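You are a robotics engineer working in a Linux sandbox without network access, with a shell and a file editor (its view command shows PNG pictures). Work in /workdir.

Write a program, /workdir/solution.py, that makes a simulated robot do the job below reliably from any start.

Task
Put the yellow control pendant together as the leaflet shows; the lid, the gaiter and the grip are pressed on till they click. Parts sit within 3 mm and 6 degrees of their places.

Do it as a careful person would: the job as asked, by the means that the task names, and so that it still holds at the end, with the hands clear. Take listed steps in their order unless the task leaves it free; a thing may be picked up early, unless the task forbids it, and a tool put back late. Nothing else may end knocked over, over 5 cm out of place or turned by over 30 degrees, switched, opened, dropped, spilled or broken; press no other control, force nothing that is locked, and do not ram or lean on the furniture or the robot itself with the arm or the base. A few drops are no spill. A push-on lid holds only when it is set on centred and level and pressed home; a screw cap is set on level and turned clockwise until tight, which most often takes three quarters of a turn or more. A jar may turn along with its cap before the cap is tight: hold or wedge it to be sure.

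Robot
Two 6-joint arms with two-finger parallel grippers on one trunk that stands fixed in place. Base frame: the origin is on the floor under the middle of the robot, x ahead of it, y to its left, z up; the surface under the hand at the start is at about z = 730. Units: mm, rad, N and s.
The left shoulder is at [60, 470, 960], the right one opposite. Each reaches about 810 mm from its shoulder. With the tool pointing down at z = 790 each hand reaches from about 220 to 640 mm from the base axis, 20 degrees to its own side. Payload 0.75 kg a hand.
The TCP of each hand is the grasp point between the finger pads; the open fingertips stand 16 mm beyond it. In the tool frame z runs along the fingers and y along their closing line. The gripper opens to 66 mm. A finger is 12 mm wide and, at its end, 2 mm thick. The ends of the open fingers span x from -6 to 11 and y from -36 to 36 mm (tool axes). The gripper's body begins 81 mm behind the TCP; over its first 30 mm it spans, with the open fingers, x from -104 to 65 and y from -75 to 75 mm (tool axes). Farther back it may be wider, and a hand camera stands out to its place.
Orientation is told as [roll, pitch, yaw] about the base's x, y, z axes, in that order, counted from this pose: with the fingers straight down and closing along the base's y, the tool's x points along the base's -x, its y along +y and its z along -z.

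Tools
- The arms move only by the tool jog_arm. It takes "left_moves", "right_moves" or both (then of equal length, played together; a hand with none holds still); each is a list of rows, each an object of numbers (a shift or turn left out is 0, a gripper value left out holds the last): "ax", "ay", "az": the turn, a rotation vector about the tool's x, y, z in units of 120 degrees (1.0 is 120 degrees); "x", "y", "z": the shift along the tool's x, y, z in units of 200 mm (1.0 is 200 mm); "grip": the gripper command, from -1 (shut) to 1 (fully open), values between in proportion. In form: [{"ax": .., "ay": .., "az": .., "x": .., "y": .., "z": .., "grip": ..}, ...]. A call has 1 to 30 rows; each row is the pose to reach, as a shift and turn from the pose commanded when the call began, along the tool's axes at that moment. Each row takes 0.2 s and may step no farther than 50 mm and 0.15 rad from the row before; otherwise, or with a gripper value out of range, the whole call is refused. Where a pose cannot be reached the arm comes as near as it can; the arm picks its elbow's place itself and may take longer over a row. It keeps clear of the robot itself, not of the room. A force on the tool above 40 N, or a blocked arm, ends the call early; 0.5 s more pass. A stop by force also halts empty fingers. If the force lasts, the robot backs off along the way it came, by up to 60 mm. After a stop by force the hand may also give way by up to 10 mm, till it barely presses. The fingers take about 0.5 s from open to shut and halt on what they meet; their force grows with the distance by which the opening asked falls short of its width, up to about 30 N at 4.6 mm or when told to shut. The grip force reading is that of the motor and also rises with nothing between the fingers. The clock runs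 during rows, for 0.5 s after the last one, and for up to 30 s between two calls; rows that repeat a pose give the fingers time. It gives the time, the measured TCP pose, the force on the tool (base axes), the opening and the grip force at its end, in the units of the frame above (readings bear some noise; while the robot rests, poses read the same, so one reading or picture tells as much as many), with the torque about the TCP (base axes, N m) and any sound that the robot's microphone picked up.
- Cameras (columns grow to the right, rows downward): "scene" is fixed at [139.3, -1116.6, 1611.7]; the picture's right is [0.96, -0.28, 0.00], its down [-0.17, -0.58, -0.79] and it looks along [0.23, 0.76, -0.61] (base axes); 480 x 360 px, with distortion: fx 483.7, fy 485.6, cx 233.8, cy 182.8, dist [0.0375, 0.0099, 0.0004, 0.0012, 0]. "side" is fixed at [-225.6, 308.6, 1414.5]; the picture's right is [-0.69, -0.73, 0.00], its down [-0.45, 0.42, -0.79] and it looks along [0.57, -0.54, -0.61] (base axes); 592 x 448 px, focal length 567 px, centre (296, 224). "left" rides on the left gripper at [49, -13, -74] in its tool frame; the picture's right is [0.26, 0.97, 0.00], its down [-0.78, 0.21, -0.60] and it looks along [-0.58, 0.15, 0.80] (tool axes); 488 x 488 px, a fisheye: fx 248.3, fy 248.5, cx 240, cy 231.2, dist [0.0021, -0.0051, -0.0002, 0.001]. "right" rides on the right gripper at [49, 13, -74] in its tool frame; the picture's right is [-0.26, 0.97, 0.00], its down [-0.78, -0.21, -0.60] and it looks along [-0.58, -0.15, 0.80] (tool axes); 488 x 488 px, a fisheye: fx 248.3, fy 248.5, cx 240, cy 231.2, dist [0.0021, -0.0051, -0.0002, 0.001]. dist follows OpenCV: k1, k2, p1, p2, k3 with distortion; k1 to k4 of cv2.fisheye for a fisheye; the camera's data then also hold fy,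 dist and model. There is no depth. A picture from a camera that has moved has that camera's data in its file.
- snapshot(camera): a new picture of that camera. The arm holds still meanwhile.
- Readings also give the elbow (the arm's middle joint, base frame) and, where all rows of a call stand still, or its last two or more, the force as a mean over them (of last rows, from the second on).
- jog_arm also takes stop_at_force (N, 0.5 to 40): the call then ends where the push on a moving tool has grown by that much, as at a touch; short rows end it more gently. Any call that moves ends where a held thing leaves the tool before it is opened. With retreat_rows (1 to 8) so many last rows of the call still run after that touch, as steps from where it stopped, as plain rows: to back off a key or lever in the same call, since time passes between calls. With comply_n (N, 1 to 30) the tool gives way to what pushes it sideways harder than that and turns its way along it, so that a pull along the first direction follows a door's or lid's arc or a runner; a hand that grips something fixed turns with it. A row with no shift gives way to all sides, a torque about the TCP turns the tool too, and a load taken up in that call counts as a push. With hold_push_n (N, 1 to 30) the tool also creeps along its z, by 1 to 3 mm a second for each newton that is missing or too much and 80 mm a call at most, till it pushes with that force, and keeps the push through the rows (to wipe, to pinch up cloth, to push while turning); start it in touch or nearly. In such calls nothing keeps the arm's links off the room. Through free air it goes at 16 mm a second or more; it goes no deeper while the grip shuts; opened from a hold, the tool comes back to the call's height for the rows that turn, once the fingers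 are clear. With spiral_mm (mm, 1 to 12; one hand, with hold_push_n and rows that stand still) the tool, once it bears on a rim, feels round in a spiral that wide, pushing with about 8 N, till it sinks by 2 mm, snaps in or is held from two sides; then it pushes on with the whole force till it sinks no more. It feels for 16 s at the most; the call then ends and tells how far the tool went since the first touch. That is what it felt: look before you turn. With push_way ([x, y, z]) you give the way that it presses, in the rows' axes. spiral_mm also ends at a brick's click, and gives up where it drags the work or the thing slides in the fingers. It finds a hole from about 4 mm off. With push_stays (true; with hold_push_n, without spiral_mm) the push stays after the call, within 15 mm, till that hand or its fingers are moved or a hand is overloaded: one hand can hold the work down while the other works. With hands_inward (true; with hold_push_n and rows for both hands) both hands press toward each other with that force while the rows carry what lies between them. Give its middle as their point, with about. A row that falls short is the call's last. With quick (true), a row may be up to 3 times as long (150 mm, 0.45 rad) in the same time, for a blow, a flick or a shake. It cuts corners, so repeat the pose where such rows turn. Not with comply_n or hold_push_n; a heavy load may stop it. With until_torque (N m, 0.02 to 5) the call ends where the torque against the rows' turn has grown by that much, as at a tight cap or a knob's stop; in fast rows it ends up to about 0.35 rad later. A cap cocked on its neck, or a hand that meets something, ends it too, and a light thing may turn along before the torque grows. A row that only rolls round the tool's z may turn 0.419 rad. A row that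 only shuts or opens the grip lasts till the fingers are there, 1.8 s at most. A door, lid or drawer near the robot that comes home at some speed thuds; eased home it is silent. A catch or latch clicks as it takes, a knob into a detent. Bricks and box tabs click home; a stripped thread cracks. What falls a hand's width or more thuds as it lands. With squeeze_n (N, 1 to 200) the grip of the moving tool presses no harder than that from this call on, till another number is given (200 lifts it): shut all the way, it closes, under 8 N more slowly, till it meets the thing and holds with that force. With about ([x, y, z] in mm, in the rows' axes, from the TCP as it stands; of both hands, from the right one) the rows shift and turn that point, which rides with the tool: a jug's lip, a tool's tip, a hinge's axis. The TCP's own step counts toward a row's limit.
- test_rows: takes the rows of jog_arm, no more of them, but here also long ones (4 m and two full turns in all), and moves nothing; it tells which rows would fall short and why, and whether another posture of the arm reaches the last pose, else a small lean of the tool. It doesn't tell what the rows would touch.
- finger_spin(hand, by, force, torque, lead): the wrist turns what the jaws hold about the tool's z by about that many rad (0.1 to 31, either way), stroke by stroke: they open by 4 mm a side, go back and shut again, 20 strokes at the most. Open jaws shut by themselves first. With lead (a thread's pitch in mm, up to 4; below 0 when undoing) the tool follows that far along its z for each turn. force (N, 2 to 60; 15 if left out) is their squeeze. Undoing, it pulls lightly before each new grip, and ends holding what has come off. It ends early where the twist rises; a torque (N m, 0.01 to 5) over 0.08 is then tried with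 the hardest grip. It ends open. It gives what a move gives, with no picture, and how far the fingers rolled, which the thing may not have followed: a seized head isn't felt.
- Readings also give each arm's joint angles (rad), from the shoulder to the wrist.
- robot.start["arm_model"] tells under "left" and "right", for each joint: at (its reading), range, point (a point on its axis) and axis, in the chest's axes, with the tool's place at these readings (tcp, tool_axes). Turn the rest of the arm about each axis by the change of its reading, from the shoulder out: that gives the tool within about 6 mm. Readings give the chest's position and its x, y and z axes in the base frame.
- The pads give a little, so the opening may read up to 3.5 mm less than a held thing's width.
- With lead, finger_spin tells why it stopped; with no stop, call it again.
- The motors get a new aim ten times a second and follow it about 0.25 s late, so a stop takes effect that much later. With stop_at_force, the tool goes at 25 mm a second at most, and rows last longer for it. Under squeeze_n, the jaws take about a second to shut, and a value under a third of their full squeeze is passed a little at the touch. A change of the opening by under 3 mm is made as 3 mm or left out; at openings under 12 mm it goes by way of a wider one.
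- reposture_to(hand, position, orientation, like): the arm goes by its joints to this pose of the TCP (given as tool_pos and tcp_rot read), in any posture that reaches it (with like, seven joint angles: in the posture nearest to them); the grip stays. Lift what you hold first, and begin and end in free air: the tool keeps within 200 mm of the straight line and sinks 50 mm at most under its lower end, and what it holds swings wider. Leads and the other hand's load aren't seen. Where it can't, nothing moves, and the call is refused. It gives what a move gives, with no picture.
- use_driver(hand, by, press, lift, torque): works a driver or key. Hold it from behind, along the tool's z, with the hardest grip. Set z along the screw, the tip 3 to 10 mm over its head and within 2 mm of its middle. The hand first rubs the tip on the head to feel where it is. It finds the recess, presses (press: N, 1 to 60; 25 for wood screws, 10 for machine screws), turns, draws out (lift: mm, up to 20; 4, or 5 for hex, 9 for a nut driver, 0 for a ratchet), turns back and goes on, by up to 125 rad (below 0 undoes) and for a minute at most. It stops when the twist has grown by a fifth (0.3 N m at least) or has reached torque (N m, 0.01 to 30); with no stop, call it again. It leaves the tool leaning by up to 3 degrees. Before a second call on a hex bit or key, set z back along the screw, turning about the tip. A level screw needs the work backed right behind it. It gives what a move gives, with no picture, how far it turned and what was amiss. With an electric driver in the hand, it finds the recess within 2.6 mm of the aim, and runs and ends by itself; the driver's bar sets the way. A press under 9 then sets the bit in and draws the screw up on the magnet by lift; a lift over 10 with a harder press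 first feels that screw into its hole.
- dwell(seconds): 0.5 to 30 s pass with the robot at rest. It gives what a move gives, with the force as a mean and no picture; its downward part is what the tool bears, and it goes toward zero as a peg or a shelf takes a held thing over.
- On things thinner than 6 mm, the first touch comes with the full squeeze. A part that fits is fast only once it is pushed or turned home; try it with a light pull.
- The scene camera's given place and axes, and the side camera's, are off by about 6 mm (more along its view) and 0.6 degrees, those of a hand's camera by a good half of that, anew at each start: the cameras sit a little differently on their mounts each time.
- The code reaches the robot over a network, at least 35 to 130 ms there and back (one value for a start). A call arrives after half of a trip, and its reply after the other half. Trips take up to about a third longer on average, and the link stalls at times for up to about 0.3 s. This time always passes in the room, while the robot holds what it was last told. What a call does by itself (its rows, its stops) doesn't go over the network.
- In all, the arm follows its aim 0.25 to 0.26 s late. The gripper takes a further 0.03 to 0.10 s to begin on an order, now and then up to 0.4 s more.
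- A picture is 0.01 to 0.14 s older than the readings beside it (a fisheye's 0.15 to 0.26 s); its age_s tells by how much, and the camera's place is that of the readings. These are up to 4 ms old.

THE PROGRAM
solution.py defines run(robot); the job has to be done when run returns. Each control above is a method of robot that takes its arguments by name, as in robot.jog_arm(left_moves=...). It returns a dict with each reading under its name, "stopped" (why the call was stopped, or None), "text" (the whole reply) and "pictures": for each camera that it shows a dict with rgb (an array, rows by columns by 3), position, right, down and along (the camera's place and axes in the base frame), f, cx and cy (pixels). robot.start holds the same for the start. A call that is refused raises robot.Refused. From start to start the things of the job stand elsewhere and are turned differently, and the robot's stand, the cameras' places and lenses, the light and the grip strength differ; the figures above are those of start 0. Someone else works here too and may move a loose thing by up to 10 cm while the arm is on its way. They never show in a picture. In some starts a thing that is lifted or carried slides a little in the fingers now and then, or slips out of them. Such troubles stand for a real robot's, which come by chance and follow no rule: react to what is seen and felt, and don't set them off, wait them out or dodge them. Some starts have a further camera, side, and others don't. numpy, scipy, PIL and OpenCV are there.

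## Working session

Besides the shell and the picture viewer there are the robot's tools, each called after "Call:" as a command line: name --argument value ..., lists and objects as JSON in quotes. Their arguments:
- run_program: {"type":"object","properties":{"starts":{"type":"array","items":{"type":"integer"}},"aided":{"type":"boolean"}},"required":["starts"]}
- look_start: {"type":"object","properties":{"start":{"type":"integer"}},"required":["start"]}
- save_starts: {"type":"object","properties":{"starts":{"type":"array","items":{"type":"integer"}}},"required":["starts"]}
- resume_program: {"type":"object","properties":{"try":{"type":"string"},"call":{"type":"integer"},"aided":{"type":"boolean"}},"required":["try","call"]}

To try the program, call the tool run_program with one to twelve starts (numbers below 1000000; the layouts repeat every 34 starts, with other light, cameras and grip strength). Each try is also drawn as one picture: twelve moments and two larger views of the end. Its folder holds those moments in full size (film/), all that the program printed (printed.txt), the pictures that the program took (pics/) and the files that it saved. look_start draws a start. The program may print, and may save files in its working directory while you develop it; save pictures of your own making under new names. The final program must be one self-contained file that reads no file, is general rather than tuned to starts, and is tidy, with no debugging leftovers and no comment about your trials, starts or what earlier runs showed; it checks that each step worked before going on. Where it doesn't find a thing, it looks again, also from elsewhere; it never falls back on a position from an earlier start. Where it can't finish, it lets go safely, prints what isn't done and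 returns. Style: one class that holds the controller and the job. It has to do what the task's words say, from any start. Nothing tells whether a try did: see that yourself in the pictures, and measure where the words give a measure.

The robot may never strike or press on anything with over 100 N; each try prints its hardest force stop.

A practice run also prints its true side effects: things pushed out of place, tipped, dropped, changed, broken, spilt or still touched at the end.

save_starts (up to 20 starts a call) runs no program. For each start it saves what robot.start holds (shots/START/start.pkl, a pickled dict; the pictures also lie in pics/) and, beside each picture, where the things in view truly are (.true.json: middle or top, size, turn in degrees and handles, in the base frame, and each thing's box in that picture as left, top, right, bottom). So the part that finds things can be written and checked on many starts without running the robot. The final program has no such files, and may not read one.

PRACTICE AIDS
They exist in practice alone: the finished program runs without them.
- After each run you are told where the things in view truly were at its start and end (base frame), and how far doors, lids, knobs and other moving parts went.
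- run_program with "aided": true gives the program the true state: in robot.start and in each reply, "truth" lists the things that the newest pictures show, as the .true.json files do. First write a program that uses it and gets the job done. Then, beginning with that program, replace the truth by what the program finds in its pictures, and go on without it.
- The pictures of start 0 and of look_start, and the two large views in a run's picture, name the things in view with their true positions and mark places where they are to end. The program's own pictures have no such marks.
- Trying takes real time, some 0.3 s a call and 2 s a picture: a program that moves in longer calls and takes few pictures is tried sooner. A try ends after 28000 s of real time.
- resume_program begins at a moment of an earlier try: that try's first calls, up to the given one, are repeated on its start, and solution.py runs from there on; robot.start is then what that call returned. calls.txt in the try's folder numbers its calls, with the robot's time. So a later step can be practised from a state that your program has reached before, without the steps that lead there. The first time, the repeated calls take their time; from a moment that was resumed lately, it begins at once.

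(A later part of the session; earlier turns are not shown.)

```bash
cd /workdir && cat src/a_geom.py src/b_pal.py src/c_vision.py
```

```text
from dataclasses import dataclass
from functools import cached_property, lru_cache
from itertools import islice, product

import cv2
import numpy as np
from scipy import ndimage
from scipy.optimize import least_squares
from scipy.spatial import ConvexHull, Delaunay
from scipy.spatial.transform import Rotation

# ---------------------------------------------------------------- geometry

UP = np.array([0.0, 0.0, 1.0])
TOOL_DOWN = np.diag([-1.0, 1.0, -1.0])


def unit(v):
    v = np.asarray(v, float)
    return v / (np.linalg.norm(v, axis=-1, keepdims=True) + 1e-12)


def norm(v):
    return float(np.linalg.norm(v))


def turn(vector):
    """Rotation matrix of a rotation vector."""
    return cv2.Rodrigues(np.asarray(vector, float).reshape(3))[0]


def turn_vector(matrix):
    """Rotation vector of a rotation matrix."""
    spin = np.array([matrix[2, 1] - matrix[1, 2], matrix[0, 2] - matrix[2, 0], matrix[1, 0] - matrix[0, 1]]) / 2
    cosine = (np.trace(matrix[:3, :3]) - 1) / 2
    if cosine < -0.9:
        return Rotation.from_matrix(matrix[:3, :3]).as_rotvec()
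    return spin * np.arctan2(norm(spin) + 1e-12, cosine) / (norm(spin) + 1e-12)


def about_y(angle):
    c, s = np.cos(angle), np.sin(angle)
    return np.array([[c, 0, s], [0, 1, 0], [-s, 0, c]])


def about_z(angle):
    c, s = np.cos(angle), np.sin(angle)
    return np.array([[c, -s, 0], [s, c, 0], [0, 0, 1]])


def frame(place=(0, 0, 0), axes=None, yaw=None):
    """A pose as a 4 x 4 matrix."""
    pose = np.eye(4)
    pose[:3, 3] = place
    if axes is not None:
        pose[:3, :3] = axes
    if yaw is not None:
        pose[:3, :3] = turn(UP * yaw) @ pose[:3, :3]
    return pose


def inverse(pose):
    return frame(-pose[:3, :3].T @ pose[:3, 3], pose[:3, :3].T)


def apply(pose, points):
    return np.asarray(points, float) @ pose[:3, :3].T + pose[:3, 3]


def step(change):
    """The pose of a shift and a turn, given as six numbers."""
    return frame(change[:3], turn(change[3:]))


def gap(start, end):
    """The shift and turn from one pose to another, in the first one's axes."""
    between = inverse(start) @ end
    return np.r_[between[:3, 3], turn_vector(between)]


def stages(start, end, shift, angle):
    """Poses on the straight way from one to another, no farther apart than a shift and an angle."""
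    change = gap(start, end)
    count = int(max(norm(change[:3]) / shift, norm(change[3:]) / angle)) + 1
    return [start @ step(change * k / count) for k in range(1, count + 1)]


def shifted(pose, by):
    return frame(by) @ pose


def heading(pose):
    return float(np.arctan2(pose[1, 0], pose[0, 0]))


def bearing(start, end):
    return float(np.arctan2(end[1] - start[1], end[0] - start[0]))


def lean(pose):
    return float(np.arccos(np.clip(pose[2, 2], -1, 1)))


def differ(first, second, shift, angle):
    """Whether two poses are farther apart than a shift or an angle."""
    change = gap(first, second)
    return norm(change[:3]) > shift or norm(change[3:]) > angle


def best_of(pairs):
    """The pair whose first value is the highest."""
    return max(pairs, key=lambda pair: pair[0], default=(0.0, None))


def surety(information, least_spread):
    """The matrix that scales a fit's errors to unit size; it is never surer than the least spread."""
    return np.linalg.inv(np.linalg.cholesky(np.linalg.inv(information) + np.diag(np.square(least_spread))))


def information_in(pose, spread, pivot):
    """The information matrix of a pose that may shift and turn so much about a point and along the axes of its parent."""
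    rates = np.kron(np.eye(2), pose[:3, :3])
    rates[:3, 3:] = np.cross(pose[:3, :3].T, pivot - pose[:3, 3]).T
    return rates.T @ np.diag(np.asarray(spread, float) ** -2) @ rates


def grid(low, high, pitch):
    return np.stack(np.meshgrid(np.arange(low[0], high[0], pitch), np.arange(low[1], high[1], pitch)), -1)


def lifted(spots, height):
    return np.concatenate([spots, np.full(spots.shape[:-1] + (1,), height)], -1)


# ---------------------------------------------------------------- shapes


def tube_span(origin, rays, x, y, radius, slope=0.0):
    """Where rays enter and leave an upright cone whose radius is radius + slope * z."""
    ox, oy, r = origin[0] - x, origin[1] - y, radius + slope * origin[2]
    a = rays[:, 0] ** 2 + rays[:, 1] ** 2 - (slope * rays[:, 2]) ** 2
    a = np.where(np.abs(a) < 1e-9, 1e-9, a)
    b = ox * rays[:, 0] + oy * rays[:, 1] - r * slope * rays[:, 2]
    square = b * b - a * (ox * ox + oy * oy - r * r)
    root = np.sqrt(np.maximum(square, 0))
    first, second = (-b - root) / a, (-b + root) / a
    widening = slope * rays[:, 2] > 0
    enter = np.where(a > 0, first, np.where(widening, first, -1e9))
    leave = np.where(a > 0, second, np.where(widening, 1e9, second))
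    return np.where((square < 0) & (a > 0), 1e9, enter), leave


def circle(x, y, z, radius, spacing):
    angle = np.linspace(0, 2 * np.pi, max(8, int(2 * np.pi * radius / spacing)), endpoint=False)
    c, s = np.cos(angle), np.sin(angle)
    return np.c_[x + radius * c, y + radius * s, z + 0 * c], np.c_[-s, c, 0 * c]


def line(start, end, spacing):
    count = max(1, int(round(norm(end - start) / spacing)))
    share = (np.arange(count) + 0.5) / count
    return start + share[:, None] * (end - start), np.tile(unit(end - start), (count, 1))


class Solid:
    """A convex body of one colour with upright round holes through it."""

    def __init__(self, colour, corners, holes):
        self.colour, self.corners, self.holes = colour, np.asarray(corners, float), holes
        self.low, self.high = self.corners.min(0), self.corners.max(0)
        self.middle = (self.low + self.high) / 2
        self.radius = norm(self.high - self.middle)

    def hit(self, origin, rays):
        """Distance and surface normal where each ray meets the body."""
        enter, leave, normal = self.span(origin, rays)
        for x, y, radius in self.holes:
            first, last = tube_span(origin, rays, x, y, radius)
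            through = (first <= enter) & (enter < last)
            enter = np.where(through, last, enter)
            wall = origin + rays[through] * last[through, None]
            normal[through] = unit(np.c_[x - wall[:, 0], y - wall[:, 1], 0 * wall[:, 0]])
        return np.where((enter < leave) & (enter > 0), enter, np.inf), normal

    def distance(self, points):
        """About how far points are outside the body."""
        inside_holes = [radius - np.hypot(points[:, 0] - x, points[:, 1] - y) for x, y, radius in self.holes]
        return np.max([self.outer_distance(points), *inside_holes], 0)

    def edges(self, eye, spacing):
        """Pairs of points and tangents along all edges and outlines."""
        rims = [circle(x, y, z, r, spacing) for x, y, r in self.holes for z in (self.low[2], self.high[2])]
        return rims + self.outer_edges(eye, spacing)


class Hull(Solid):
    """The convex hull of some corners."""

    def __init__(self, colour, corners, holes=()):
        super().__init__(colour, corners, holes)
        hull = ConvexHull(self.corners)
        self.planes = np.unique(hull.equations.round(6), axis=0)
        self.sides = {tuple(sorted(np.delete(face, k)))
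                      for i, face in enumerate(hull.simplices) for k, j in enumerate(hull.neighbors[i])
                      if hull.equations[i, :3] @ hull.equations[j, :3] < 0.9999}

    def span(self, origin, rays):
        rate = rays @ self.planes[:, :3].T
        rate[rate == 0] = 1e-12
        reach = -(self.planes[:, :3] @ origin + self.planes[:, 3]) / rate
        entries = np.where(rate < 0, reach, -np.inf)
        return entries.max(1), np.where(rate > 0, reach, np.inf).min(1), self.planes[entries.argmax(1), :3]

    def outer_distance(self, points):
        return (points @ self.planes[:, :3].T + self.planes[:, 3]).max(1)

    def outer_edges(self, eye, spacing):
        return [line(self.corners[i], self.corners[j], spacing) for i, j in self.sides]


def box(colour, xs, ys, zs, holes=()):
    return Hull(colour, [(x, y, z) for x in xs for y in ys for z in zs], holes)


class Round(Solid):
    """An upright cylinder or cone, with a bore if one is given."""

    def __init__(self, colour, radii, zs, x=0.0, y=0.0, bore=0.0):
        self.x, self.y, self.zs, self.radii = x, y, zs, np.broadcast_to(radii, 2)
        rings = [circle(x, y, z, r, r / 2.6)[0] for z, r in zip(zs, self.radii)]
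        super().__init__(colour, np.vstack(rings), [(x, y, bore)] if bore else [])
        self.slope = (self.radii[1] - self.radii[0]) / (zs[1] - zs[0])

    def span(self, origin, rays):
        side, leave = tube_span(origin, rays, self.x, self.y, self.radii[0] - self.slope * self.zs[0], self.slope)
        ends = (np.array(self.zs)[:, None] - origin[2]) / (rays[:, 2] + 1e-12)
        outward = unit((origin + rays * side[:, None] - [self.x, self.y, 0]) * [1, 1, 0])
        normal = np.where((side > ends.min(0))[:, None], unit(outward - self.slope * UP), -np.sign(rays[:, 2:]) * UP)
        return np.maximum(side, ends.min(0)), np.minimum(leave, ends.max(0)), normal

    def outer_distance(self, points):
        radius = self.radii[0] + self.slope * (points[:, 2].clip(*self.zs) - self.zs[0])
        beside = np.hypot(points[:, 0] - self.x, points[:, 1] - self.y) - radius
        return np.maximum(beside, np.maximum(self.zs[0] - points[:, 2], points[:, 2] - self.zs[1]))

    def outer_edges(self, eye, spacing):
        found = [circle(self.x, self.y, z, r, spacing) for z, r in zip(self.zs, self.radii)]
        away = np.hypot(eye[0] - self.x, eye[1] - self.y)
        radius = self.radii[0] + self.slope * (eye[2] - self.zs[0])
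        if abs(radius) < away:
            for sign in (-1, 1):
                angle = np.arctan2(eye[1] - self.y, eye[0] - self.x) + sign * np.arccos(radius / away)
                ends = [np.array([self.x + r * np.cos(angle), self.y + r * np.sin(angle), z])
                        for z, r in zip(self.zs, self.radii)]
                found.append(line(*ends, spacing))
        return found


class Moved:
    """A solid at some pose within a larger shape; the pose may also squash it."""

    def __init__(self, solid, pose):
        self.solid, self.pose, self.back = solid, pose, np.linalg.inv(pose)
        self.colour, self.middle, self.radius = solid.colour, apply(pose, solid.middle), solid.radius
        self.corners = apply(pose, solid.corners)
        self.low, self.high = self.corners.min(0), self.corners.max(0)

    def distance(self, points):
        return self.solid.distance(apply(self.back, points))

    def hit(self, origin, rays):
        depth, normal = self.solid.hit(apply(self.back, origin), rays @ self.back[:3, :3].T)
        return depth, unit(normal @ self.back[:3, :3])

    def edges(self, eye, spacing):
        return [(apply(self.pose, points), tangents @ self.pose[:3, :3].T)
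                for points, tangents in self.solid.edges(apply(self.back, eye), spacing)]


def cast(scene, origin, rays):
    """Depth, colour number and normal of what each ray meets first in a list of (solids, pose)."""
    depth, colour, normal = np.full(len(rays), np.inf), np.zeros(len(rays), int), np.tile(UP, (len(rays), 1))
    for solids, pose in scene:
        start, ways = apply(inverse(pose), origin), rays @ pose[:3, :3]
        for solid in solids:
            toward = solid.middle - start
            near = np.flatnonzero((ways @ toward) ** 2 > toward @ toward - solid.radius ** 2)
            if len(near):
                reach, facing = solid.hit(start, ways[near])
                closer = reach < depth[near] - 1e-3
                near = near[closer]
                depth[near], colour[near], normal[near] = reach[closer], solid.colour, facing[closer] @ pose[:3, :3].T
    return depth, colour, normal


def skin(solids, spacing):
    """Points on the edges of some solids."""
    edges = [points for solid in solids for points, _ in solid.edges(solid.middle, spacing)]
    return np.vstack(edges + [solid.corners for solid in solids if isinstance(solid, Hull)])


def clearance(points, scene, enough=30.0):
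    """The least distance from points to a list of (solids, pose)."""
    least = enough
    for solids, pose in scene:
        local = apply(inverse(pose), points)
        low, high = np.min([s.low for s in solids], 0), np.max([s.high for s in solids], 0)
        local = local[np.all((local > low - least) & (local < high + least), 1)]
        if len(local):
            least = min(least, *(solid.distance(local).min() for solid in solids))
    return least


# ---------------------------------------------------------------- colours

TABLE, PLATE, YELLOW, BLACK, RED, GREY, STEEL, GREEN, WHITE, BLUE, WOOD, GOLD, MIRROR = range(13)
# For each colour: its lightness, redness and yellowness beside the table's, how much these vary, and how sharp its edges are.
PALETTE = np.array([
    (0.00, 0.00, 0.00, 0.11, 0.03, 0.05, 1.0),
    (-0.49, 0.07, -0.01, 0.20, 0.04, 0.06, 1.0),
    (-0.35, 0.27, 0.75, 0.25, 0.09, 0.22, 1.0),
    (-1.15, 0.04, -0.09, 0.18, 0.07, 0.09, 1.0),
    (-0.65, 0.80, 0.02, 0.22, 0.22, 0.07, 1.0),
    (-0.38, 0.04, -0.07, 0.16, 0.03, 0.05, 1.0),
    (0.15, 0.02, -0.11, 0.20, 0.03, 0.05, 0.6),
    (-0.69, -0.36, 0.28, 0.18, 0.15, 0.10, 1.0),
    (0.15, 0.04, -0.05, 0.20, 0.04, 0.06, 1.0),
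    (-0.60, -0.10, -0.27, 0.22, 0.08, 0.13, 1.0),
    (-0.24, 0.24, 0.28, 0.20, 0.06, 0.08, 1.0),
    (-0.45, 0.15, 0.52, 0.25, 0.12, 0.16, 0.6),
    (0.00, 0.00, 0.00, 1.00, 0.10, 0.10, 0.0)], np.float32)
TONES, TONE_SPREADS, EDGE_TRUST = PALETTE[:, :3], PALETTE[:, 3:6], PALETTE[:, 6]
TONE_WEIGHT = np.array([0.45, 1.3, 1.0])
EDGE_NOISE = 0.9
LENS_RIM = 1.05
HAND_ROW = 425
TABLE_HEIGHT = 730.0
WORK_AREA = np.array([(170.0, -620.0), (760.0, 340.0)])
# The leaflet stands behind the work and faces the robot.
LEAFLET_AREA, LEAFLET_TURNS = np.array([(580.0, -520.0), (920.0, 200.0)]), np.radians([-130, -50])


# ---------------------------------------------------------------- pictures


def tone(rgb):
    """Lightness, redness and yellowness on a log scale."""
    log = np.log(np.asarray(rgb, np.float32) + 10)
    r, g, b = log[..., 0], log[..., 1], log[..., 2]
    return np.stack([(r + g + b) / 3, r - g, g - b], -1)


class Picture:
    """A camera's picture with its lens and its pose in the base frame."""

    def __init__(self, data):
        self.rgb = np.asarray(data["rgb"], np.float32)
        self.focal = np.array([data["f"], data.get("fy", data["f"])])
        self.centre = np.array([data["cx"], data["cy"]])
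        self.fisheye = data.get("model") == "fisheye"
        self.dist = np.array(data.get("dist", np.zeros(5)), float)
        axes = np.array([data["right"], data["down"], data["along"]], float).T
        self.pose = frame(data["position"], Rotation.from_matrix(axes).as_matrix())
        self.hidden = np.zeros(self.rgb.shape[:2], np.uint8)

    def pixels(self, points):
        """Pixels of points given in the camera's frame."""
        x, y, z = np.moveaxis(points, -1, 0)
        if self.fisheye:
            radius = np.hypot(x, y) + 1e-9
            angle = np.arctan2(radius, z)
            scale = angle * np.polyval(np.r_[self.dist[::-1], 1], angle ** 2) / radius
            return np.stack([x * scale, y * scale], -1) * self.focal + self.centre
        x, y = x / np.maximum(z, 1e-3), y / np.maximum(z, 1e-3)
        k1, k2, p1, p2, k3 = self.dist
        r2 = np.minimum(x * x + y * y, 4)
        scale = 1 + r2 * (k1 + r2 * (k2 + r2 * k3))
        bent = [x * scale + 2 * p1 * x * y + p2 * (r2 + 2 * x * x), y * scale + p1 * (r2 + 2 * y * y) + 2 * p2 * x * y]
        return np.stack(bent, -1) * self.focal + self.centre

    def project(self, points):
        return self.pixels(apply(inverse(self.pose), points))

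    def rays(self, pixels):
        """Unit directions of pixels, in the base frame."""
        flat = (np.asarray(pixels, float) - self.centre) / self.focal
        if self.fisheye:
            radius = np.linalg.norm(flat, axis=-1, keepdims=True) + 1e-9
            angle = radius
            for _ in range(3):
                angle = radius / np.polyval(np.r_[self.dist[::-1], 1], angle ** 2)
            ways = np.concatenate([flat / radius * np.sin(angle), np.cos(angle)], -1)
        else:
            ways = np.concatenate([flat, np.ones_like(flat[..., :1])], -1)
            for _ in range(3):
                ways[..., :2] += flat - (self.pixels(ways) - self.centre) / self.focal
        return unit(ways) @ self.pose[:3, :3].T

    def sample(self, pixels, image=None):
        """Interpolated values at an array of pixels."""
        image = self.rgb if image is None else image
        grid = pixels.astype(np.float32).reshape(len(pixels), -1, 2)
        values = cv2.remap(image, grid, None, cv2.INTER_LINEAR, borderMode=cv2.BORDER_REPLICATE)
        return values.reshape(pixels.shape[:-1] + image.shape[2:])

    def hide(self, solids, pose):
        """Mark the pixels that the hand covers."""
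        eye = apply(inverse(pose), self.pose[:3, 3])
        for solid in solids:
            ways = unit(solid.corners - eye)
            ahead = unit(ways.mean(0))
            flat = ways / (ways @ ahead)[:, None] @ np.linalg.svd(ahead[None])[2][1:].T
            rim = solid.corners[ConvexHull(flat).vertices]
            rim = np.linspace(rim, np.roll(rim, -1, 0), 10, axis=1).reshape(-1, 3)
            cv2.fillPoly(self.hidden, [(self.project(apply(pose, rim)) * 4).round().astype(np.int32)], 1, shift=2)
        self.hidden = cv2.dilate(self.hidden, cv2.getStructuringElement(cv2.MORPH_ELLIPSE, (5, 5)))
        self.hidden[HAND_ROW:] = 1

    def shows(self, pixels):
        """Whether pixels lie in the picture and clear of the hand."""
        inside = np.all((pixels > 3) & (pixels < np.array(self.rgb.shape[1::-1]) - 4), -1)
        if self.fisheye:
            inside &= np.linalg.norm((pixels - self.centre) / self.focal, axis=-1) < LENS_RIM
        spots = np.where(inside[..., None], pixels, 0).round().astype(int)
        return inside & (self.hidden[spots[..., 1], spots[..., 0]] == 0)

    @cached_property
    def likeness(self):
        """For each colour, how much each pixel looks like it when set against the table around it."""
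        tones, pixels = tone(cv2.GaussianBlur(self.rgb, (0, 0), 0.6)), grid((0, 0), self.rgb.shape[1::-1], 1)
        spots = self.project(lifted(grid(WORK_AREA[0] + 80, WORK_AREA[1] - 160, 4), TABLE_HEIGHT))
        seen = self.sample(spots, tones)[self.shows(spots) & (self.sample(spots, tones)[..., 1] < 0.14)]
        tones -= np.median(seen[seen[:, 0] >= np.percentile(seen[:, 0], 30)], 0) if len(seen) else 0
        plain = (np.all(np.abs(tones) < (0.45, 0.06, 0.1), -1) & self.shows(pixels)).astype(np.float32)[..., None]
        tones -= cv2.GaussianBlur(tones * plain, (0, 0), 16) / (cv2.GaussianBlur(plain, (0, 0), 16)[..., None] + 0.02)
        likeness = []
        for typical, spread in zip(TONES[:GOLD], TONE_SPREADS):
            misses = (tones - typical) / spread
            misses[..., 0] = np.maximum(misses[..., 0], -misses[..., 0] / 1.7)
            likeness.append(np.exp(-0.5 * np.square(misses).sum(-1)))
        return likeness

    def backdrop(self, scene, blind):
        """The pixels that the hand or known things of some colours take up, and how much each looks as the scene would."""
        pixels, size = grid((0, 0), self.rgb.shape[1::-1], 2), self.rgb.shape[1::-1]
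        depth, colours, _ = cast(scene, self.pose[:3, 3], self.rays(pixels).reshape(-1, 3))

        def widened(mask):
            mask = cv2.dilate(mask.reshape(pixels.shape[:2]).astype(np.uint8), np.ones((3, 3)))
            return cv2.resize(mask, size, interpolation=cv2.INTER_NEAREST)

        covered = widened(np.isfinite(depth) & np.isin(colours, blind)) | ~self.shows(grid((0, 0), size, 1))
        return covered, np.max([likeness * widened(colours == colour) for colour, likeness in enumerate(self.likeness)], 0)


class Pattern:
    """Points at which a resting shape shows its colours, and points around it at which the table shows."""

    def __init__(self, solids, stance):
        half = 1.3 * max(norm(apply(stance, solid.middle)[:2]) + solid.radius for solid in solids) + 5
        pitch, eye = half / 110, UP * 1e4
        spots = grid((-half, -half), (half, half), pitch)
        rays = unit(lifted(spots, 0) - eye).reshape(-1, 3)
        depth, colours, _ = cast([(solids, stance)], eye, rays)
        tops, colours = (eye[2] + rays[:, 2] * depth).reshape(spots.shape[:2]), colours.reshape(spots.shape[:2])
        tops = tops[tuple(ndimage.distance_transform_edt(np.isinf(tops) | (colours == MIRROR), return_indices=True)[1])]
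        self.radius = np.linalg.norm(spots[colours != TABLE], axis=1).max()
        self.cell = float(np.clip(self.radius / 24, 2, 5))
        areas = {colour: np.sum(colours == colour) * pitch ** 2 for colour in set(colours.flat) - {TABLE, MIRROR, GOLD}}
        self.shares = {colour: np.sqrt(area) for colour, area in areas.items() if area > 60}
        self.main, self.groups = max(self.shares, key=self.shares.get), {}
        for colour in (TABLE, *self.shares):
            inward = ndimage.distance_transform_edt(colours == colour) * pitch
            chosen = np.abs(inward - 2.2 * self.cell) < pitch if colour == TABLE else inward >= min(0.6 * inward.max(), self.cell)
            points = np.c_[spots[chosen], (tops[chosen] / 1.5 / self.cell).round() * 1.5 * self.cell]
            self.groups[colour] = np.random.default_rng(0).permutation(points)[:36]

    def match(self, picture, covered, ground, area, turns):
        """The best poses for the shape within an area of the table and a range of turns, each with a score of up to one."""
        pad = int(self.radius / self.cell) + 5
        spots = grid(area[0] - pad * self.cell, area[1] + pad * self.cell, self.cell)
        likeness, size = [ground, *picture.likeness[1:]], np.subtract(spots.shape[:2], 2 * pad)

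        @lru_cache(maxsize=None)
        def layer(colour, height):
            rival = self.main if colour == TABLE else TABLE
            odds = likeness[colour] / (likeness[colour] + likeness[rival] + 0.01)
            image = np.where(covered, np.float32(0.7 if colour == TABLE else 0.2), odds)
            values = picture.sample(picture.project(lifted(spots, TABLE_HEIGHT + height)), image)
            if colour == TABLE:
                return np.maximum(values, layer(TABLE, 0)) if 0 < height < 60 else values
            return cv2.dilate(values, np.ones((2, 2))) if self.cell > 2 else values

        def mean(colour, yaw):
            total, points = np.zeros(size, np.float32), self.groups[colour]
            for (x, y, _), height in zip((points @ about_z(yaw).T / self.cell).round().astype(int) + pad, points[:, 2]):
                total += layer(colour, height)[y:y + size[0], x:x + size[1]]
            return total / len(points)

        best, yaws = np.zeros(size, np.float32), np.zeros(size)
        for yaw in np.arange(*turns, 1.6 * self.cell / self.radius):
            score = mean(TABLE, yaw)
            for colour, share in self.shares.items():
                score *= mean(colour, yaw) ** float(share / sum(self.shares.values()))
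            yaws[score > best] = yaw
            best = np.maximum(best, score)
        layer.cache_clear()
        places, found = spots[pad:-pad, pad:-pad], []
        while len(found) < 3 and best.max() > 0.22:
            index = np.unravel_index(best.argmax(), size)
            found.append((float(best[index]), frame([*places[index], TABLE_HEIGHT], yaw=yaws[index])))
            best[np.linalg.norm(places - places[index], axis=-1) < max(12, 0.4 * self.radius)] = 0
        return found


class Outline:
    """The edges of a shape that a picture should show, and where it does show them."""

    def __init__(self, picture, solids, pose, scene=(), spacing=3.0):
        eye = picture.pose[:3, 3]
        local_eye = apply(inverse(pose), eye)
        parts = []
        for solid in solids:
            pitch = spacing * max(norm(solid.middle - local_eye), 60) / picture.focal[0]
            parts += solid.edges(local_eye, pitch)
        points, tangents = (np.vstack(part) for part in zip(*parts))
        world = apply(pose, points)
        pixels = picture.project(world)
        along = picture.project(apply(pose, points + 0.1 * tangents)) - pixels
        distance = np.linalg.norm(world - eye, axis=1)
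        keep = picture.shows(pixels) & (np.linalg.norm(along, axis=1) > 0.025 * picture.focal[0] / distance)
        scene = [(solids, pose), *scene]
        keep[keep] = cast(scene, eye, unit(world[keep] - eye))[0] > distance[keep] - 0.25
        points, pixels, across = points[keep], pixels[keep], unit(along[keep])[:, ::-1] * [1, -1]
        sides = np.vstack([pixels - 0.9 * across, pixels + 0.9 * across])
        _, colour, normal = cast(scene, eye, picture.rays(sides))
        tones = TONES[colour] + np.outer(normal[:, 2].clip(0, 1) - 1, [0.45, 0, 0])
        (colour_a, colour_b), (tone_a, tone_b) = np.split(colour, 2), np.split(tones, 2)
        contrast = (tone_b - tone_a) * TONE_WEIGHT
        crease = colour_a == colour_b
        either_way = np.isin([colour_a, colour_b], (GREY, STEEL)).any(0) & (colour_a != TABLE) & (colour_b != TABLE)
        contrast[either_way, 0] = 0.101
        keep = (np.linalg.norm(contrast, axis=1) > 0.1) & ~(crease & (colour_a != YELLOW) & (colour_a != GREY))
        keep &= (colour_a != MIRROR) & (colour_b != MIRROR)
        self.picture, self.points, self.pixels, self.across = picture, points[keep], pixels[keep], across[keep]
        self.contrast, self.either_way = contrast[keep], either_way[keep]
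        self.trust = (np.where(crease, 0.4, 1.0) * EDGE_TRUST[[colour_a, colour_b]].min(0))[keep]
        self.found = self.pixels

    def search(self, pose, reach):
        """Look across each edge, up to reach pixels from where the pose puts it; gives the weight of each find."""
        pixels = self.picture.project(apply(pose, self.points))
        offsets = np.arange(-2 * round(reach) - 7, 2 * round(reach) + 8) / 2
        spots = pixels[:, None] + offsets[None, :, None] * self.across[:, None]
        along = self.across[:, None, ::-1] * [1, -1]
        profile = sum(self.picture.sample(spots + k * along) for k in (-1, 0, 1)) / 3
        tones = tone(profile) * TONE_WEIGHT
        change = (tones[:, 6:] - tones[:, :-6])[:, 2:-2]
        change[self.either_way, :, 0] = np.abs(change[self.either_way, :, 0])
        size = np.linalg.norm(self.contrast, axis=1)
        match = np.einsum("nkc,nc->nk", change, self.contrast / size[:, None])
        match = np.clip(match / np.minimum(size, 0.35)[:, None], 0, None) ** 0.7
        match *= np.clip(np.einsum("nkc,nc->nk", unit(change), unit(self.contrast)), 0, 1)
        match *= self.picture.shows(spots[:, 5:-5])
        best = (match * np.exp(-0.5 * (offsets[5:-5] / reach) ** 2)).argmax(1)
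        rows = np.arange(len(best))
        way = unit(profile[rows, best + 8] - profile[rows, best + 2])
        slope = np.einsum("nkc,nc->nk", profile[:, 2:] - profile[:, :-2], way)
        window = best[:, None] + 4 + np.arange(-3, 4)
        peak = window[rows, slope[rows[:, None], window].argmax(1)]
        before, top, after = (slope[rows, peak + k] for k in (-1, 0, 1))
        fine = np.clip((before - after) / (2 * np.minimum(before + after - 2 * top, -1e-3)), -1, 1)
        self.found = pixels + (offsets[peak + 1] + fine / 2)[:, None] * self.across
        self.quality = np.clip((match[rows, best] - 0.25) / 0.5, 0, 1)
        return self.trust * self.quality

    def misses(self, pose):
        return np.sum((self.picture.project(apply(pose, self.points)) - self.found) * self.across, 1)


def fit_shape(pictures, solids, guess, spread, scene=(), reaches=(6, 4, 2.5, 1.5)):
    """Move a shape till its edges match one or more pictures; spread tells how sure the guess is, in its own axes.

    Gives the pose, the share of edges that agree, and the information matrix.
    """
    def misses(at):
        return np.concatenate([outline.misses(at) for outline in outlines])

    spread = np.asarray(spread, float)
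    prior = np.diag(spread ** -2.0) if spread.ndim == 1 else spread
    pose, nudges = guess, np.diag([0.02] * 3 + [2e-4] * 3)
    for reach in reaches:
        outlines = [Outline(picture, solids, pose, scene) for picture in np.atleast_1d(pictures)]
        outlines = [outline for outline in outlines if len(outline.points) >= 8]
        if not outlines:
            return guess, 0.0, prior
        weights = np.concatenate([outline.search(pose, reach) for outline in outlines])
        for scale in np.geomspace(reach / 2, max(reach / 5, 0.45), 4):
            miss = misses(pose)
            rates = np.stack([(misses(pose @ step(n)) - miss) / n.sum() for n in nudges], 1)
            weight = weights / (1 + (miss / scale) ** 2) ** 2 / EDGE_NOISE ** 2
            information = rates.T @ (weight[:, None] * rates) + prior
            pose = pose @ step(-np.linalg.solve(information, rates.T @ (weight * miss) + prior @ gap(guess, pose)))
    agreement = weights @ (np.abs(misses(pose)) < 1.1) / (sum(outline.trust.sum() for outline in outlines) + 4)
    return pose, float(agreement), information
```

```bash
cd /workdir && cat src/d_arm.py src/e_shapes.py
```

```text
# ---------------------------------------------------------------- arms

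JOINT_LIMITS = np.array([(-2.9, 2.9), (-1.7, 1.208), (0.48, 2.85), (-2.55, 2.55), (0.25, 2.13), (-2.92, 2.92)])
MOUNT_SPREAD = np.array([3, 3, 3, 0.008, 0.008, 0.008])
OFFSET_SPREAD = 0.03
WRIST_REACH = 599.0


class Arm:
    """What is known of one arm: its links, its readings, their errors and the seat of its camera."""

    def __init__(self, side, start):
        model = start["arm_model"][side]
        shoulder, elbow, wrist = np.array(model["point"])[[1, 3, 5]]
        self.side, self.shoulder = side, shoulder + start["chest position"]
        self.upper, self.fore, self.hand = norm(elbow - shoulder), norm(wrist - elbow), norm(model["tcp"] - wrist)
        self.crank = np.arcsin(np.cross(UP, unit(elbow - shoulder)) @ model["axis"][1]) - model["at"][1]
        self.offsets, self.sightings, self.load = np.zeros(6), [], None
        self.read(start)
        self.aim = self.reading + self.sag(self.reading)
        self.mount = inverse(self.forward(self.reading)) @ Picture(start["pictures"][side]).pose
        self.finger_sighting = inverse(self.mount), np.diag(1 / MOUNT_SPREAD)
        self.elbow_way = 1

    def read(self, reply):
        axes = Rotation.from_euler("xyz", reply[self.side + "_tcp_rot"]).as_matrix() @ TOOL_DOWN
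        self.reading = self.solve(frame(reply[self.side + "_tool_pos"], axes))
        self.opening = reply[self.side + "_grip_width"]
        self.force = np.array(reply.get(self.side + "_mean force", reply[self.side + "_ft_force"]))

    @property
    def angles(self):
        return self.reading + self.error(self.reading)

    @property
    def pose(self):
        return self.forward(self.angles)

    def forward(self, q):
        """The tool's pose at some joint angles."""
        waist = about_z(q[0])
        forearm = waist @ about_y(q[1] + q[2])
        axes = forearm @ about_z(q[3]) @ about_y(q[4]) @ about_z(q[5])
        elbow = self.shoulder + self.upper * (waist @ about_y(q[1] + self.crank))[:, 2]
        return frame(elbow + self.fore * forearm[:, 2] + self.hand * axes[:, 2], axes)

    def solve(self, pose):
        """The joint angles of a pose; out of reach they are those of the stretched arm."""
        x, y, z = pose[:3, 3] - self.hand * pose[:3, 2] - self.shoulder
        cosine = (x * x + y * y + z * z - self.upper ** 2 - self.fore ** 2) / (2 * self.upper * self.fore)
        bend = np.arccos(min(1, max(-1, cosine)))
        rise = np.arctan2(self.fore * np.sin(bend), self.upper + self.fore * np.cos(bend))
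        arm = np.arctan2(y, x), np.arctan2(np.hypot(x, y), z) - rise - self.crank, bend + self.crank
        wrist = (about_z(arm[0]) @ about_y(arm[1] + arm[2])).T @ pose[:3, :3]
        return np.array([*arm, np.arctan2(wrist[1, 2], wrist[0, 2]), np.arccos(min(1, max(-1, wrist[2, 2]))),
                         np.arctan2(wrist[2, 1], -wrist[2, 0])])

    def room(self, q):
        """How far the nearest joint is from the end of its range."""
        reading = q - self.offsets
        return float(min((reading - JOINT_LIMITS[:, 0]).min(), (JOINT_LIMITS[:, 1] - reading).min()))

    def spare(self, pose):
        """How much farther out than a pose the arm could reach."""
        x, y, z = apply(pose, [0, 0, -self.hand]) - self.shoulder
        return float(np.sqrt(max(WRIST_REACH ** 2 - z * z, 0)) - np.hypot(x, y))

    def nearest(self, pose, inward=0.0):
        """The joint angles of a pose, drawn toward the shoulder as far as it is out of reach, or farther."""
        way = unit((apply(pose, [0, 0, -self.hand]) - self.shoulder) * [1, 1, 0])
        return self.solve(shifted(pose, way * min(self.spare(pose), -inward)))

    def rates(self, q):
        """How the tool's point moves with each joint."""
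        place = self.forward(q)[:3, 3]
        return np.stack([(self.forward(q + 1e-4 * e)[:3, 3] - place) / 1e-4 for e in np.eye(6)], 1)

    def wrist(self, q):
        return apply(self.forward(q), [0, 0, -self.hand])

    def rocked(self, pose, shift, twist):
        """A pose whose tip is shifted by rocking the wrist, and turned about the upright."""
        rock = np.cross(pose[:3, 2], shift) / self.hand
        return frame(pose[:3, 3] + shift, turn([*rock[:2], twist]) @ pose[:3, :3])

    def stretch(self, q):
        """The level distance from the shoulder to the wrist."""
        return self.upper * np.sin(q[1] + self.crank) + self.fore * np.sin(q[1] + q[2])

    def error(self, q):
        """By how much the joints truly stand beyond their readings; the shoulder bends as the arm stretches."""
        return self.offsets + [0, 2.5e-5 * (self.stretch(q) - 500), 0, 0, 0, 0]

    def sag(self, q):
        """By how much the joints' aims must lead them to bear the arm's weight."""
        return np.array([0, -4.3e-5 * self.stretch(q), -0.009, 0, 0, 0])

    def play(self, q):
        """By how much the joints' aims must lead them to overcome friction."""
        return np.array([0.003, 2.5e-5 * self.stretch(q), 0.008, 0.0035, 0.0035, 0.0035])

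    def misfits(self, change, case):
        """How badly the sightings agree with a change to the offsets and the camera's seat."""
        mount, (seen, sure) = self.mount @ step(change[6:]), self.finger_sighting
        misses = [(self.offsets + change[:6]) / OFFSET_SPREAD, sure @ gap(seen, inverse(mount))]
        for reading, seen, sure in self.sightings:
            camera = self.forward(reading + self.error(reading) + change[:6]) @ mount
            misses.append(sure @ gap(seen, inverse(camera) @ case))
        return np.concatenate(misses)


# ---------------------------------------------------------------- the hand and the things

OPEN = 66.0
FINGERTIP = np.array([2.0, 0.0, 15.5])
BLADE = [(8.5, 0.1, 14.8), (-1.2, 0, 14.3), (8.5, 1.7, 14.8), (-1.2, 1.6, 14.3), (-26.6, 7.1, -57), (-26.6, 19, -57),
         (26.5, 6, -48.3), (18, 22, -32)]
KNUCKLE = [(19 + 8.9 * np.cos(a), y, -51.1 + 8.9 * np.sin(a)) for a in np.arange(12) * np.pi / 6 for y in (8, 26.4)]
ROOT = [(x, y, z) for x in (-17.7, 20) for y in (7.3, 26.4) for z in (-58, -85)]
PAD = [(x, y, z) for x in (-6, 6) for y in (0, 2) for z in (0, 15.5)]
HAND_POINTS = skin([box(BLACK, (-19, 14), (-75, 75), (-111, -74)), box(BLACK, (-30, 30), (-38, 38), (-200, -100)),
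                    box(BLACK, (-105, -20), (-23, 23), (-155, -99)), box(BLACK, (20, 64), (-26, 26), (-100, -68))], 10)
STAND_FRONT, STAND_TOP = 177.0, 836.5


@lru_cache(maxsize=None)
def fingers(opening, pieces=(0, 1, 2)):
    """The two fingers in the tool's frame."""
    return [Hull(BLACK, (np.array((BLADE, KNUCKLE, ROOT, PAD)[piece]) + [0, opening / 2, 0]) * [1, side, 1])
            for piece in pieces for side in (-1, 1)]


@lru_cache(maxsize=None)
def finger_points(opening):
    return np.vstack([skin(fingers(opening, (0, 3)), 4), skin(fingers(opening, (1, 2)), 20)])


def walls(colour, outer, inner, zs, x=0.0):
    """A rectangular frame, given by its outer and inner half sizes."""
    return [solid for k in (-1, 1) for solid in (
        box(colour, (x - outer[0], x + outer[0]), (k * inner[1], k * outer[1]), zs),
        box(colour, (x + k * inner[0], x + k * outer[0]), (-inner[1], inner[1]), zs))]


def case_shape():
    solids = [box(PLATE, (-110, 110), (-48, 48), (0.8, 11.8)), box(YELLOW, (-87.2, 87.2), (-21.3, 21.3), (11.8, 16))]
    for k in (-1, 1):
        solids += [box(YELLOW, (-93.1, 93.1), (k * 21.3, k * 27.1), (11.8, 44)),
                   box(YELLOW, (-88.6, 88.6), (k * 21.3, k * 23), (44, 47.4)),
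                   box(YELLOW, (k * 87.2, k * 93.1), (-21.3, 21.3), (11.8, 26)),
                   Round(MIRROR, 3, (16, 41.4), k * POST), Round(STEEL, 2.1, (41.4, 42.4), k * POST)]
        for j in (-1, 1):
            solids += [box(YELLOW, (k * 87.2, k * 93.1), (j * 8.45, j * 21.3), (26, 44)),
                       box(YELLOW, (k * 87.2, k * 88.6), (j * 13.2, j * 21.3), (44, 47.4))]
    return solids


def leaflet_shape():
    """A pale wedge with the yellow drawings of the steps on its face."""
    drawings = [(-153, 197), (-51, 193), (51, 197), (153, 190), (-165, 103), (-52, 110), (50, 125), (140, 105),
                (-165, 28), (-88, 20), (50, 48), (150, 43)]
    return [Hull(TABLE, [(x, y, z) for x in (-210, 210) for y, z in ((-96, 0), (96, 0), (57, 265))]),
            *(Hull(YELLOW, [(x + i, 0.577 * (z + j) - 96 - k, z + j) for i in (-25, 25) for j in (-8, 8) for k in (0, 1)])
              for x, z in drawings)]


# A place on the table that both hands reach.
RELAY = (300, -30)
POST, KEYS, STICK = 62.0, -25.0, 36.0
LABEL = np.array([(x, -27.1, z) for x in np.linspace(-27, 27, 10) for z in (25, 29, 33)])
TILTS = np.radians([sign * angle for angle in (0, 10, 19, 26, 31, 36, 41, 47) for sign in (1, -1)][1:])
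ROUND, ALONG, ACROSS = 24, (0.0, np.pi), (np.pi / 2, -np.pi / 2)
ON_TABLE = (4, 4, 0.6, 0.004, 0.004, 0.12)


@dataclass
class Grasp:
    """The lowest point of a part that the fingertips reach, which way they close on it, and how wide it is there."""
    point: tuple
    heading: float
    width: float
    cost: float = 0.0
    seats: bool = True

    def pose(self, tilt):
        """The tool's pose in the part's frame; a tilted finger reaches the point with its lower corner."""
        side = np.array([5.0 * np.sign(tilt), 0, 0])
        return (frame(self.point, yaw=self.heading - np.pi / 2) @ frame(side * (1 - abs(tilt)), about_y(tilt) @ TOOL_DOWN)
                @ frame(side - FINGERTIP))


@dataclass(eq=False)
class Hold:
    """A grasp at some tilt, with the tool's pose in the part's frame."""
    grasp: Grasp
    pose: np.ndarray
    cost: float


class Fall:
    """A way in which a part may lie: tipped by some degrees about the line along which it is then taken."""

    def __init__(self, degrees, point, heading, width):
        self.angle, self.axis, grasp = np.radians(degrees), about_z(heading)[:, 0], Grasp(point, heading, width, seats=False)
        level = frame(point) @ inverse(self.tipped())
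        self.holds = [Hold(grasp, level @ Grasp(-4 * UP, heading + flip, width).pose(tilt), (tilt / 0.6) ** 2)
                      for flip in ALONG for tilt in TILTS]

    def tipped(self, less=0.0):
        return frame(axes=turn((self.angle - less) * self.axis))


@dataclass(eq=False)
class Kind:
    """A kind of thing; it looks the same after a turn by a whole circle divided by its symmetry.

    Heights above its seat: it comes in at arrival, is lined up at hover, meets the work at entry and is let go at drop.
    """
    name: str
    solids: list
    symmetry: int = 1
    grasps: tuple = ()
    squeeze: float = 15.0
    arrival: float = 0.0
    hover: float = 0.0
    entry: float = 0.0
    drop: float = 0.0
    tolerance: float = 3.2
    clicks: bool = False
    soft: bool = False
    sure: float = 0.3
    rests: tuple = (0,)
    spread: tuple = ON_TABLE
    falls: tuple = ()

    def __post_init__(self):
        self.points = skin(self.solids, 9)
        self.turns = [frame(yaw=2 * np.pi * k / self.symmetry) for k in range(self.symmetry)]
        self.height = max(solid.high[2] for solid in self.solids)
        inner = lifted(grid(self.points.min(0), self.points.max(0), 9).reshape(-1, 2), self.height / 2)
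        self.bulk = np.vstack([self.points, inner[Delaunay(self.points[:, :2]).find_simplex(inner[:, :2]) >= 0]])

    def laid(self, tipped):
        """The pose over the table of the part when it is tipped in some way."""
        return shifted(tipped, -apply(tipped, self.points)[:, 2].min() * UP)

    def turned_like(self, pose, other):
        """Of the poses that look the same as one, the nearest to another."""
        pose = min((pose @ turn for turn in self.turns), key=lambda same: norm(gap(same, other)[3:]))
        return pose @ frame(yaw=gap(pose, other)[5]) if self.symmetry == ROUND else pose

    def apart(self, pose, seat):
        """How far the farthest of its points lies beside or above its place in a seat."""
        misses = apply(self.turned_like(pose, seat), self.points) - apply(seat, self.points)
        return np.linalg.norm(np.maximum(misses, [-np.inf, -np.inf, 0]), axis=1).max()


CASE = Kind("case", case_shape(), 2, spread=(3, 3, 1, 0.004, 0.004, 0.03))
GROMMET = Kind(
    "slot grommet",
    [box(BLACK, (-3.4, 3.4), (-8.1, 8.1), (0.6, 17.6)),
     *(box(BLACK, (k * 3.4, k * 7.45), (-12, 12), (0.6, 17.6)) for k in (-1, 1))],
    2, [Grasp((0, 0, 4.5), 0, 15), Grasp((0, 0, 8.5), 0, 15, 0.2), Grasp((0, 0, 4.5), np.pi / 2, 24, 0.6, False)], 20,
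    arrival=36, hover=25, entry=18, sure=0.45, falls=[Fall(90, (0, 0, 9), 0, 15), Fall(90, (0, 0, 9), np.pi / 2, 24)])
DAMPER = Kind(
    "damper ring", [Round(RED, 8, (0, 11.7)), Round(BLACK, 3.5, (11.7, 11.75))],
    ROUND, [Grasp((0, 0, 3.5), 0, 16)], 5, arrival=44, hover=31, entry=26.5, drop=14, soft=True, falls=[Fall(90, (0, 0, 6), 0, 16)])
BOARD = Kind(
    "joystick board",
    [box(GREEN, (-71, 71), (-18, 18), (0, 2.1), [(-POST, 0, 3.8), (POST, 0, 3.8)]),
     box(BLACK, (STICK - 11, STICK + 11), (-10.8, 10.8), (2.1, 14)), Round(MIRROR, 4, (14, 75), STICK),
     *walls(WHITE, (26.6, 16.5), (23.7, 13.6), (2.1, 6), KEYS), *(Round(GOLD, 5.9, (2.1, 2.3), KEYS + x) for x in (-12, 12))],
    1, [*(Grasp((STICK, 0, 5.5), heading, 22) for heading in ALONG + ACROSS),
        *(Grasp((STICK, 0, 35), k * np.pi / 4, 8, 1.5, False) for k in range(8))], 30,
    arrival=36, hover=23, entry=14.5, sure=0.25, rests=(5,), spread=(5, 5, 5, 0.16, 0.16, 0.1),
    falls=[Fall(101, (STICK, 0, 26), heading, 8) for heading in ALONG])
KEYPAD = Kind(
    "keypad",
    [box(GREY, (-23.1, 23.1), (-13.1, 13.1), (0.5, 4.2)), *(Round(GREY, 7.9, (4.2, 27.4), x) for x in (-12, 12))],
    2, [*(Grasp((12, 0, 15.5), heading, 16) for heading in ACROSS), Grasp((0, 0, 15.5), 0, 40, 0.5, False)], 15,
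    arrival=80, hover=7.5, entry=4, sure=0.25, falls=[Fall(102.6, (0, 0, 17), 0, 40)])
GASKET = Kind(
    "gasket", walls(BLUE, (93, 27), (89.2, 23.2), (1, 3.2)),
    2, [*(Grasp((x, 0, 0.5), heading, 54, x / 80) for x in (0, 35, 70) for heading in ACROSS),
        *(Grasp((91.1, 0, 0.5), heading, 3.8, 1.5, False) for heading in ALONG)], 10,
    arrival=72, hover=72, entry=4, tolerance=2.4, soft=True, sure=0.4, rests=(12, 0), spread=(5, 5, 3, 0.02, 0.02, 0.06))
LID = Kind(
    "lid",
    [box(YELLOW, (-93, 93), (-27, 27), (6.8, 11), [(KEYS - 12, 0, 9.5), (KEYS + 12, 0, 9.5), (STICK, 0, 11)]),
     Round(YELLOW, 14, (11, 15.5), STICK, bore=11)],
    1, [*(Grasp((x, 0, 6.3), heading, 54, abs(x) / 100) for x in (0, -30, 30) for heading in ACROSS),
        *(Grasp((x, 0, 6.3), heading, 54, 0.7, False) for x in (-60, 60) for heading in ACROSS),
        *(Grasp((STICK, 0, 11.8), k * np.pi / 4, 28, 1.0, False) for k in range(8))], 30,
    arrival=72, hover=13, entry=7, clicks=True)
GAITER = Kind(
    "gaiter",
    [Round(BLACK, 21.9, (0, 2.8)), Round(BLACK, 18.4, (2.8, 7)), Round(BLACK, (18.4, 10.1), (7, 27)), Round(BLACK, 7, (27, 33.8))],
    ROUND, [Grasp((0, 0, 29.6), 0, 14)], 15,
    arrival=62, hover=55, entry=24, clicks=True, sure=0.5, falls=[Fall(115.7, (0, 0, 2), 0, 44)])
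COLLAR = Kind(
    "collar", [Round(STEEL, 25.2, (9.2, 9.5), bore=19.6)],
    ROUND, [Grasp((0, 0, 2), 0, 50.5)], 15, arrival=58, hover=24, entry=5, sure=0.35)
GRIP = Kind(
    "grip",
    [Round(RED, (9.4, 12.4), (0, 4)), Round(RED, 12.4, (4, 20)), Round(RED, (12.4, 10.8), (20, 25)), Round(RED, (10.8, 6), (25, 27))],
    ROUND, [Grasp((0, 0, 7.5), 0, 25)], 20, arrival=28, hover=19, entry=15, clicks=True, soft=True, sure=0.55, falls=[Fall(90, (0, 0, 13), 0, 25)])
REST = Kind(
    "board rest", [*(box(WOOD, (x - 7, x + 7), (-75, 75), (0, 12)) for x in (-40, 40)), box(WOOD, (-33, 33), (-12, 12), (0, 4))],
    2, sure=0.22)
LEAFLET = Kind("leaflet", leaflet_shape())
PLAINEST = [CASE, LEAFLET, LID, REST, BOARD, GASKET, GAITER, GRIP, COLLAR, KEYPAD, GROMMET, DAMPER]


class Thing:
    """A thing on the table; a part has its seat in the frame of the thing that takes it."""

    def __init__(self, kind, base=None, seat=(0, 0, 0)):
        self.kind, self.solids, self.base, self.seat, self.pose = kind, list(kind.solids), base, frame(seat), None
        self.lost_at, self.misses = np.array([*RELAY, TABLE_HEIGHT]), 0
        self.holds = [Hold(grasp, grasp.pose(tilt), grasp.cost + (tilt / 0.6) ** 2) for grasp in kind.grasps for tilt in TILTS]

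    def distrust(self, failed):
        """Make a hold that has failed less attractive, and the same grasp at other tilts too."""
        for hold in self.holds:
            hold.cost += 0.2 * (hold is failed) + 0.3 * (hold.grasp is failed.grasp)

    def lose(self, place):
        self.pose, self.lost_at = None, place[:3, 3]

    def top(self, pose, grasp):
        """How far the part at some pose stands above the point of a grasp."""
        return apply(pose, self.kind.points)[:, 2].max() - apply(pose, grasp.point)[2]

    @property
    def goal(self):
        return self.base.goal @ self.seat if self.base else self.pose


@dataclass
class Load:
    """A part in a hand: its pose in the tool's frame, its width, its turn in the seat, and the opening when it was last seen."""
    thing: Thing
    pose: np.ndarray
    width: float
    turn: np.ndarray
    seen_at: float = 0.0

    def shape(self, opening):
        """Its solids, squashed between the fingers if it is soft."""
        kind, across = self.thing.kind, self.pose[1, :3]
        loss = 1 - (opening + 0.075 * kind.squeeze) / self.width
        if not kind.soft or loss < 0.03 or self.width < 10:
            return kind.solids
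        return [Moved(solid, frame(axes=np.eye(3) - loss * np.outer(across, across))) for solid in kind.solids]


@dataclass
class Plan:
    """How an arm takes a part and sets it down, with the part's turn at both ends; with no spot it goes to its seat."""
    cost: float
    arm: Arm
    hold: Hold
    margin: float
    first_turn: np.ndarray
    last_turn: np.ndarray
    spot: np.ndarray = None


def cheapest(plans):
    return min(plans, key=lambda plan: plan.cost)
```

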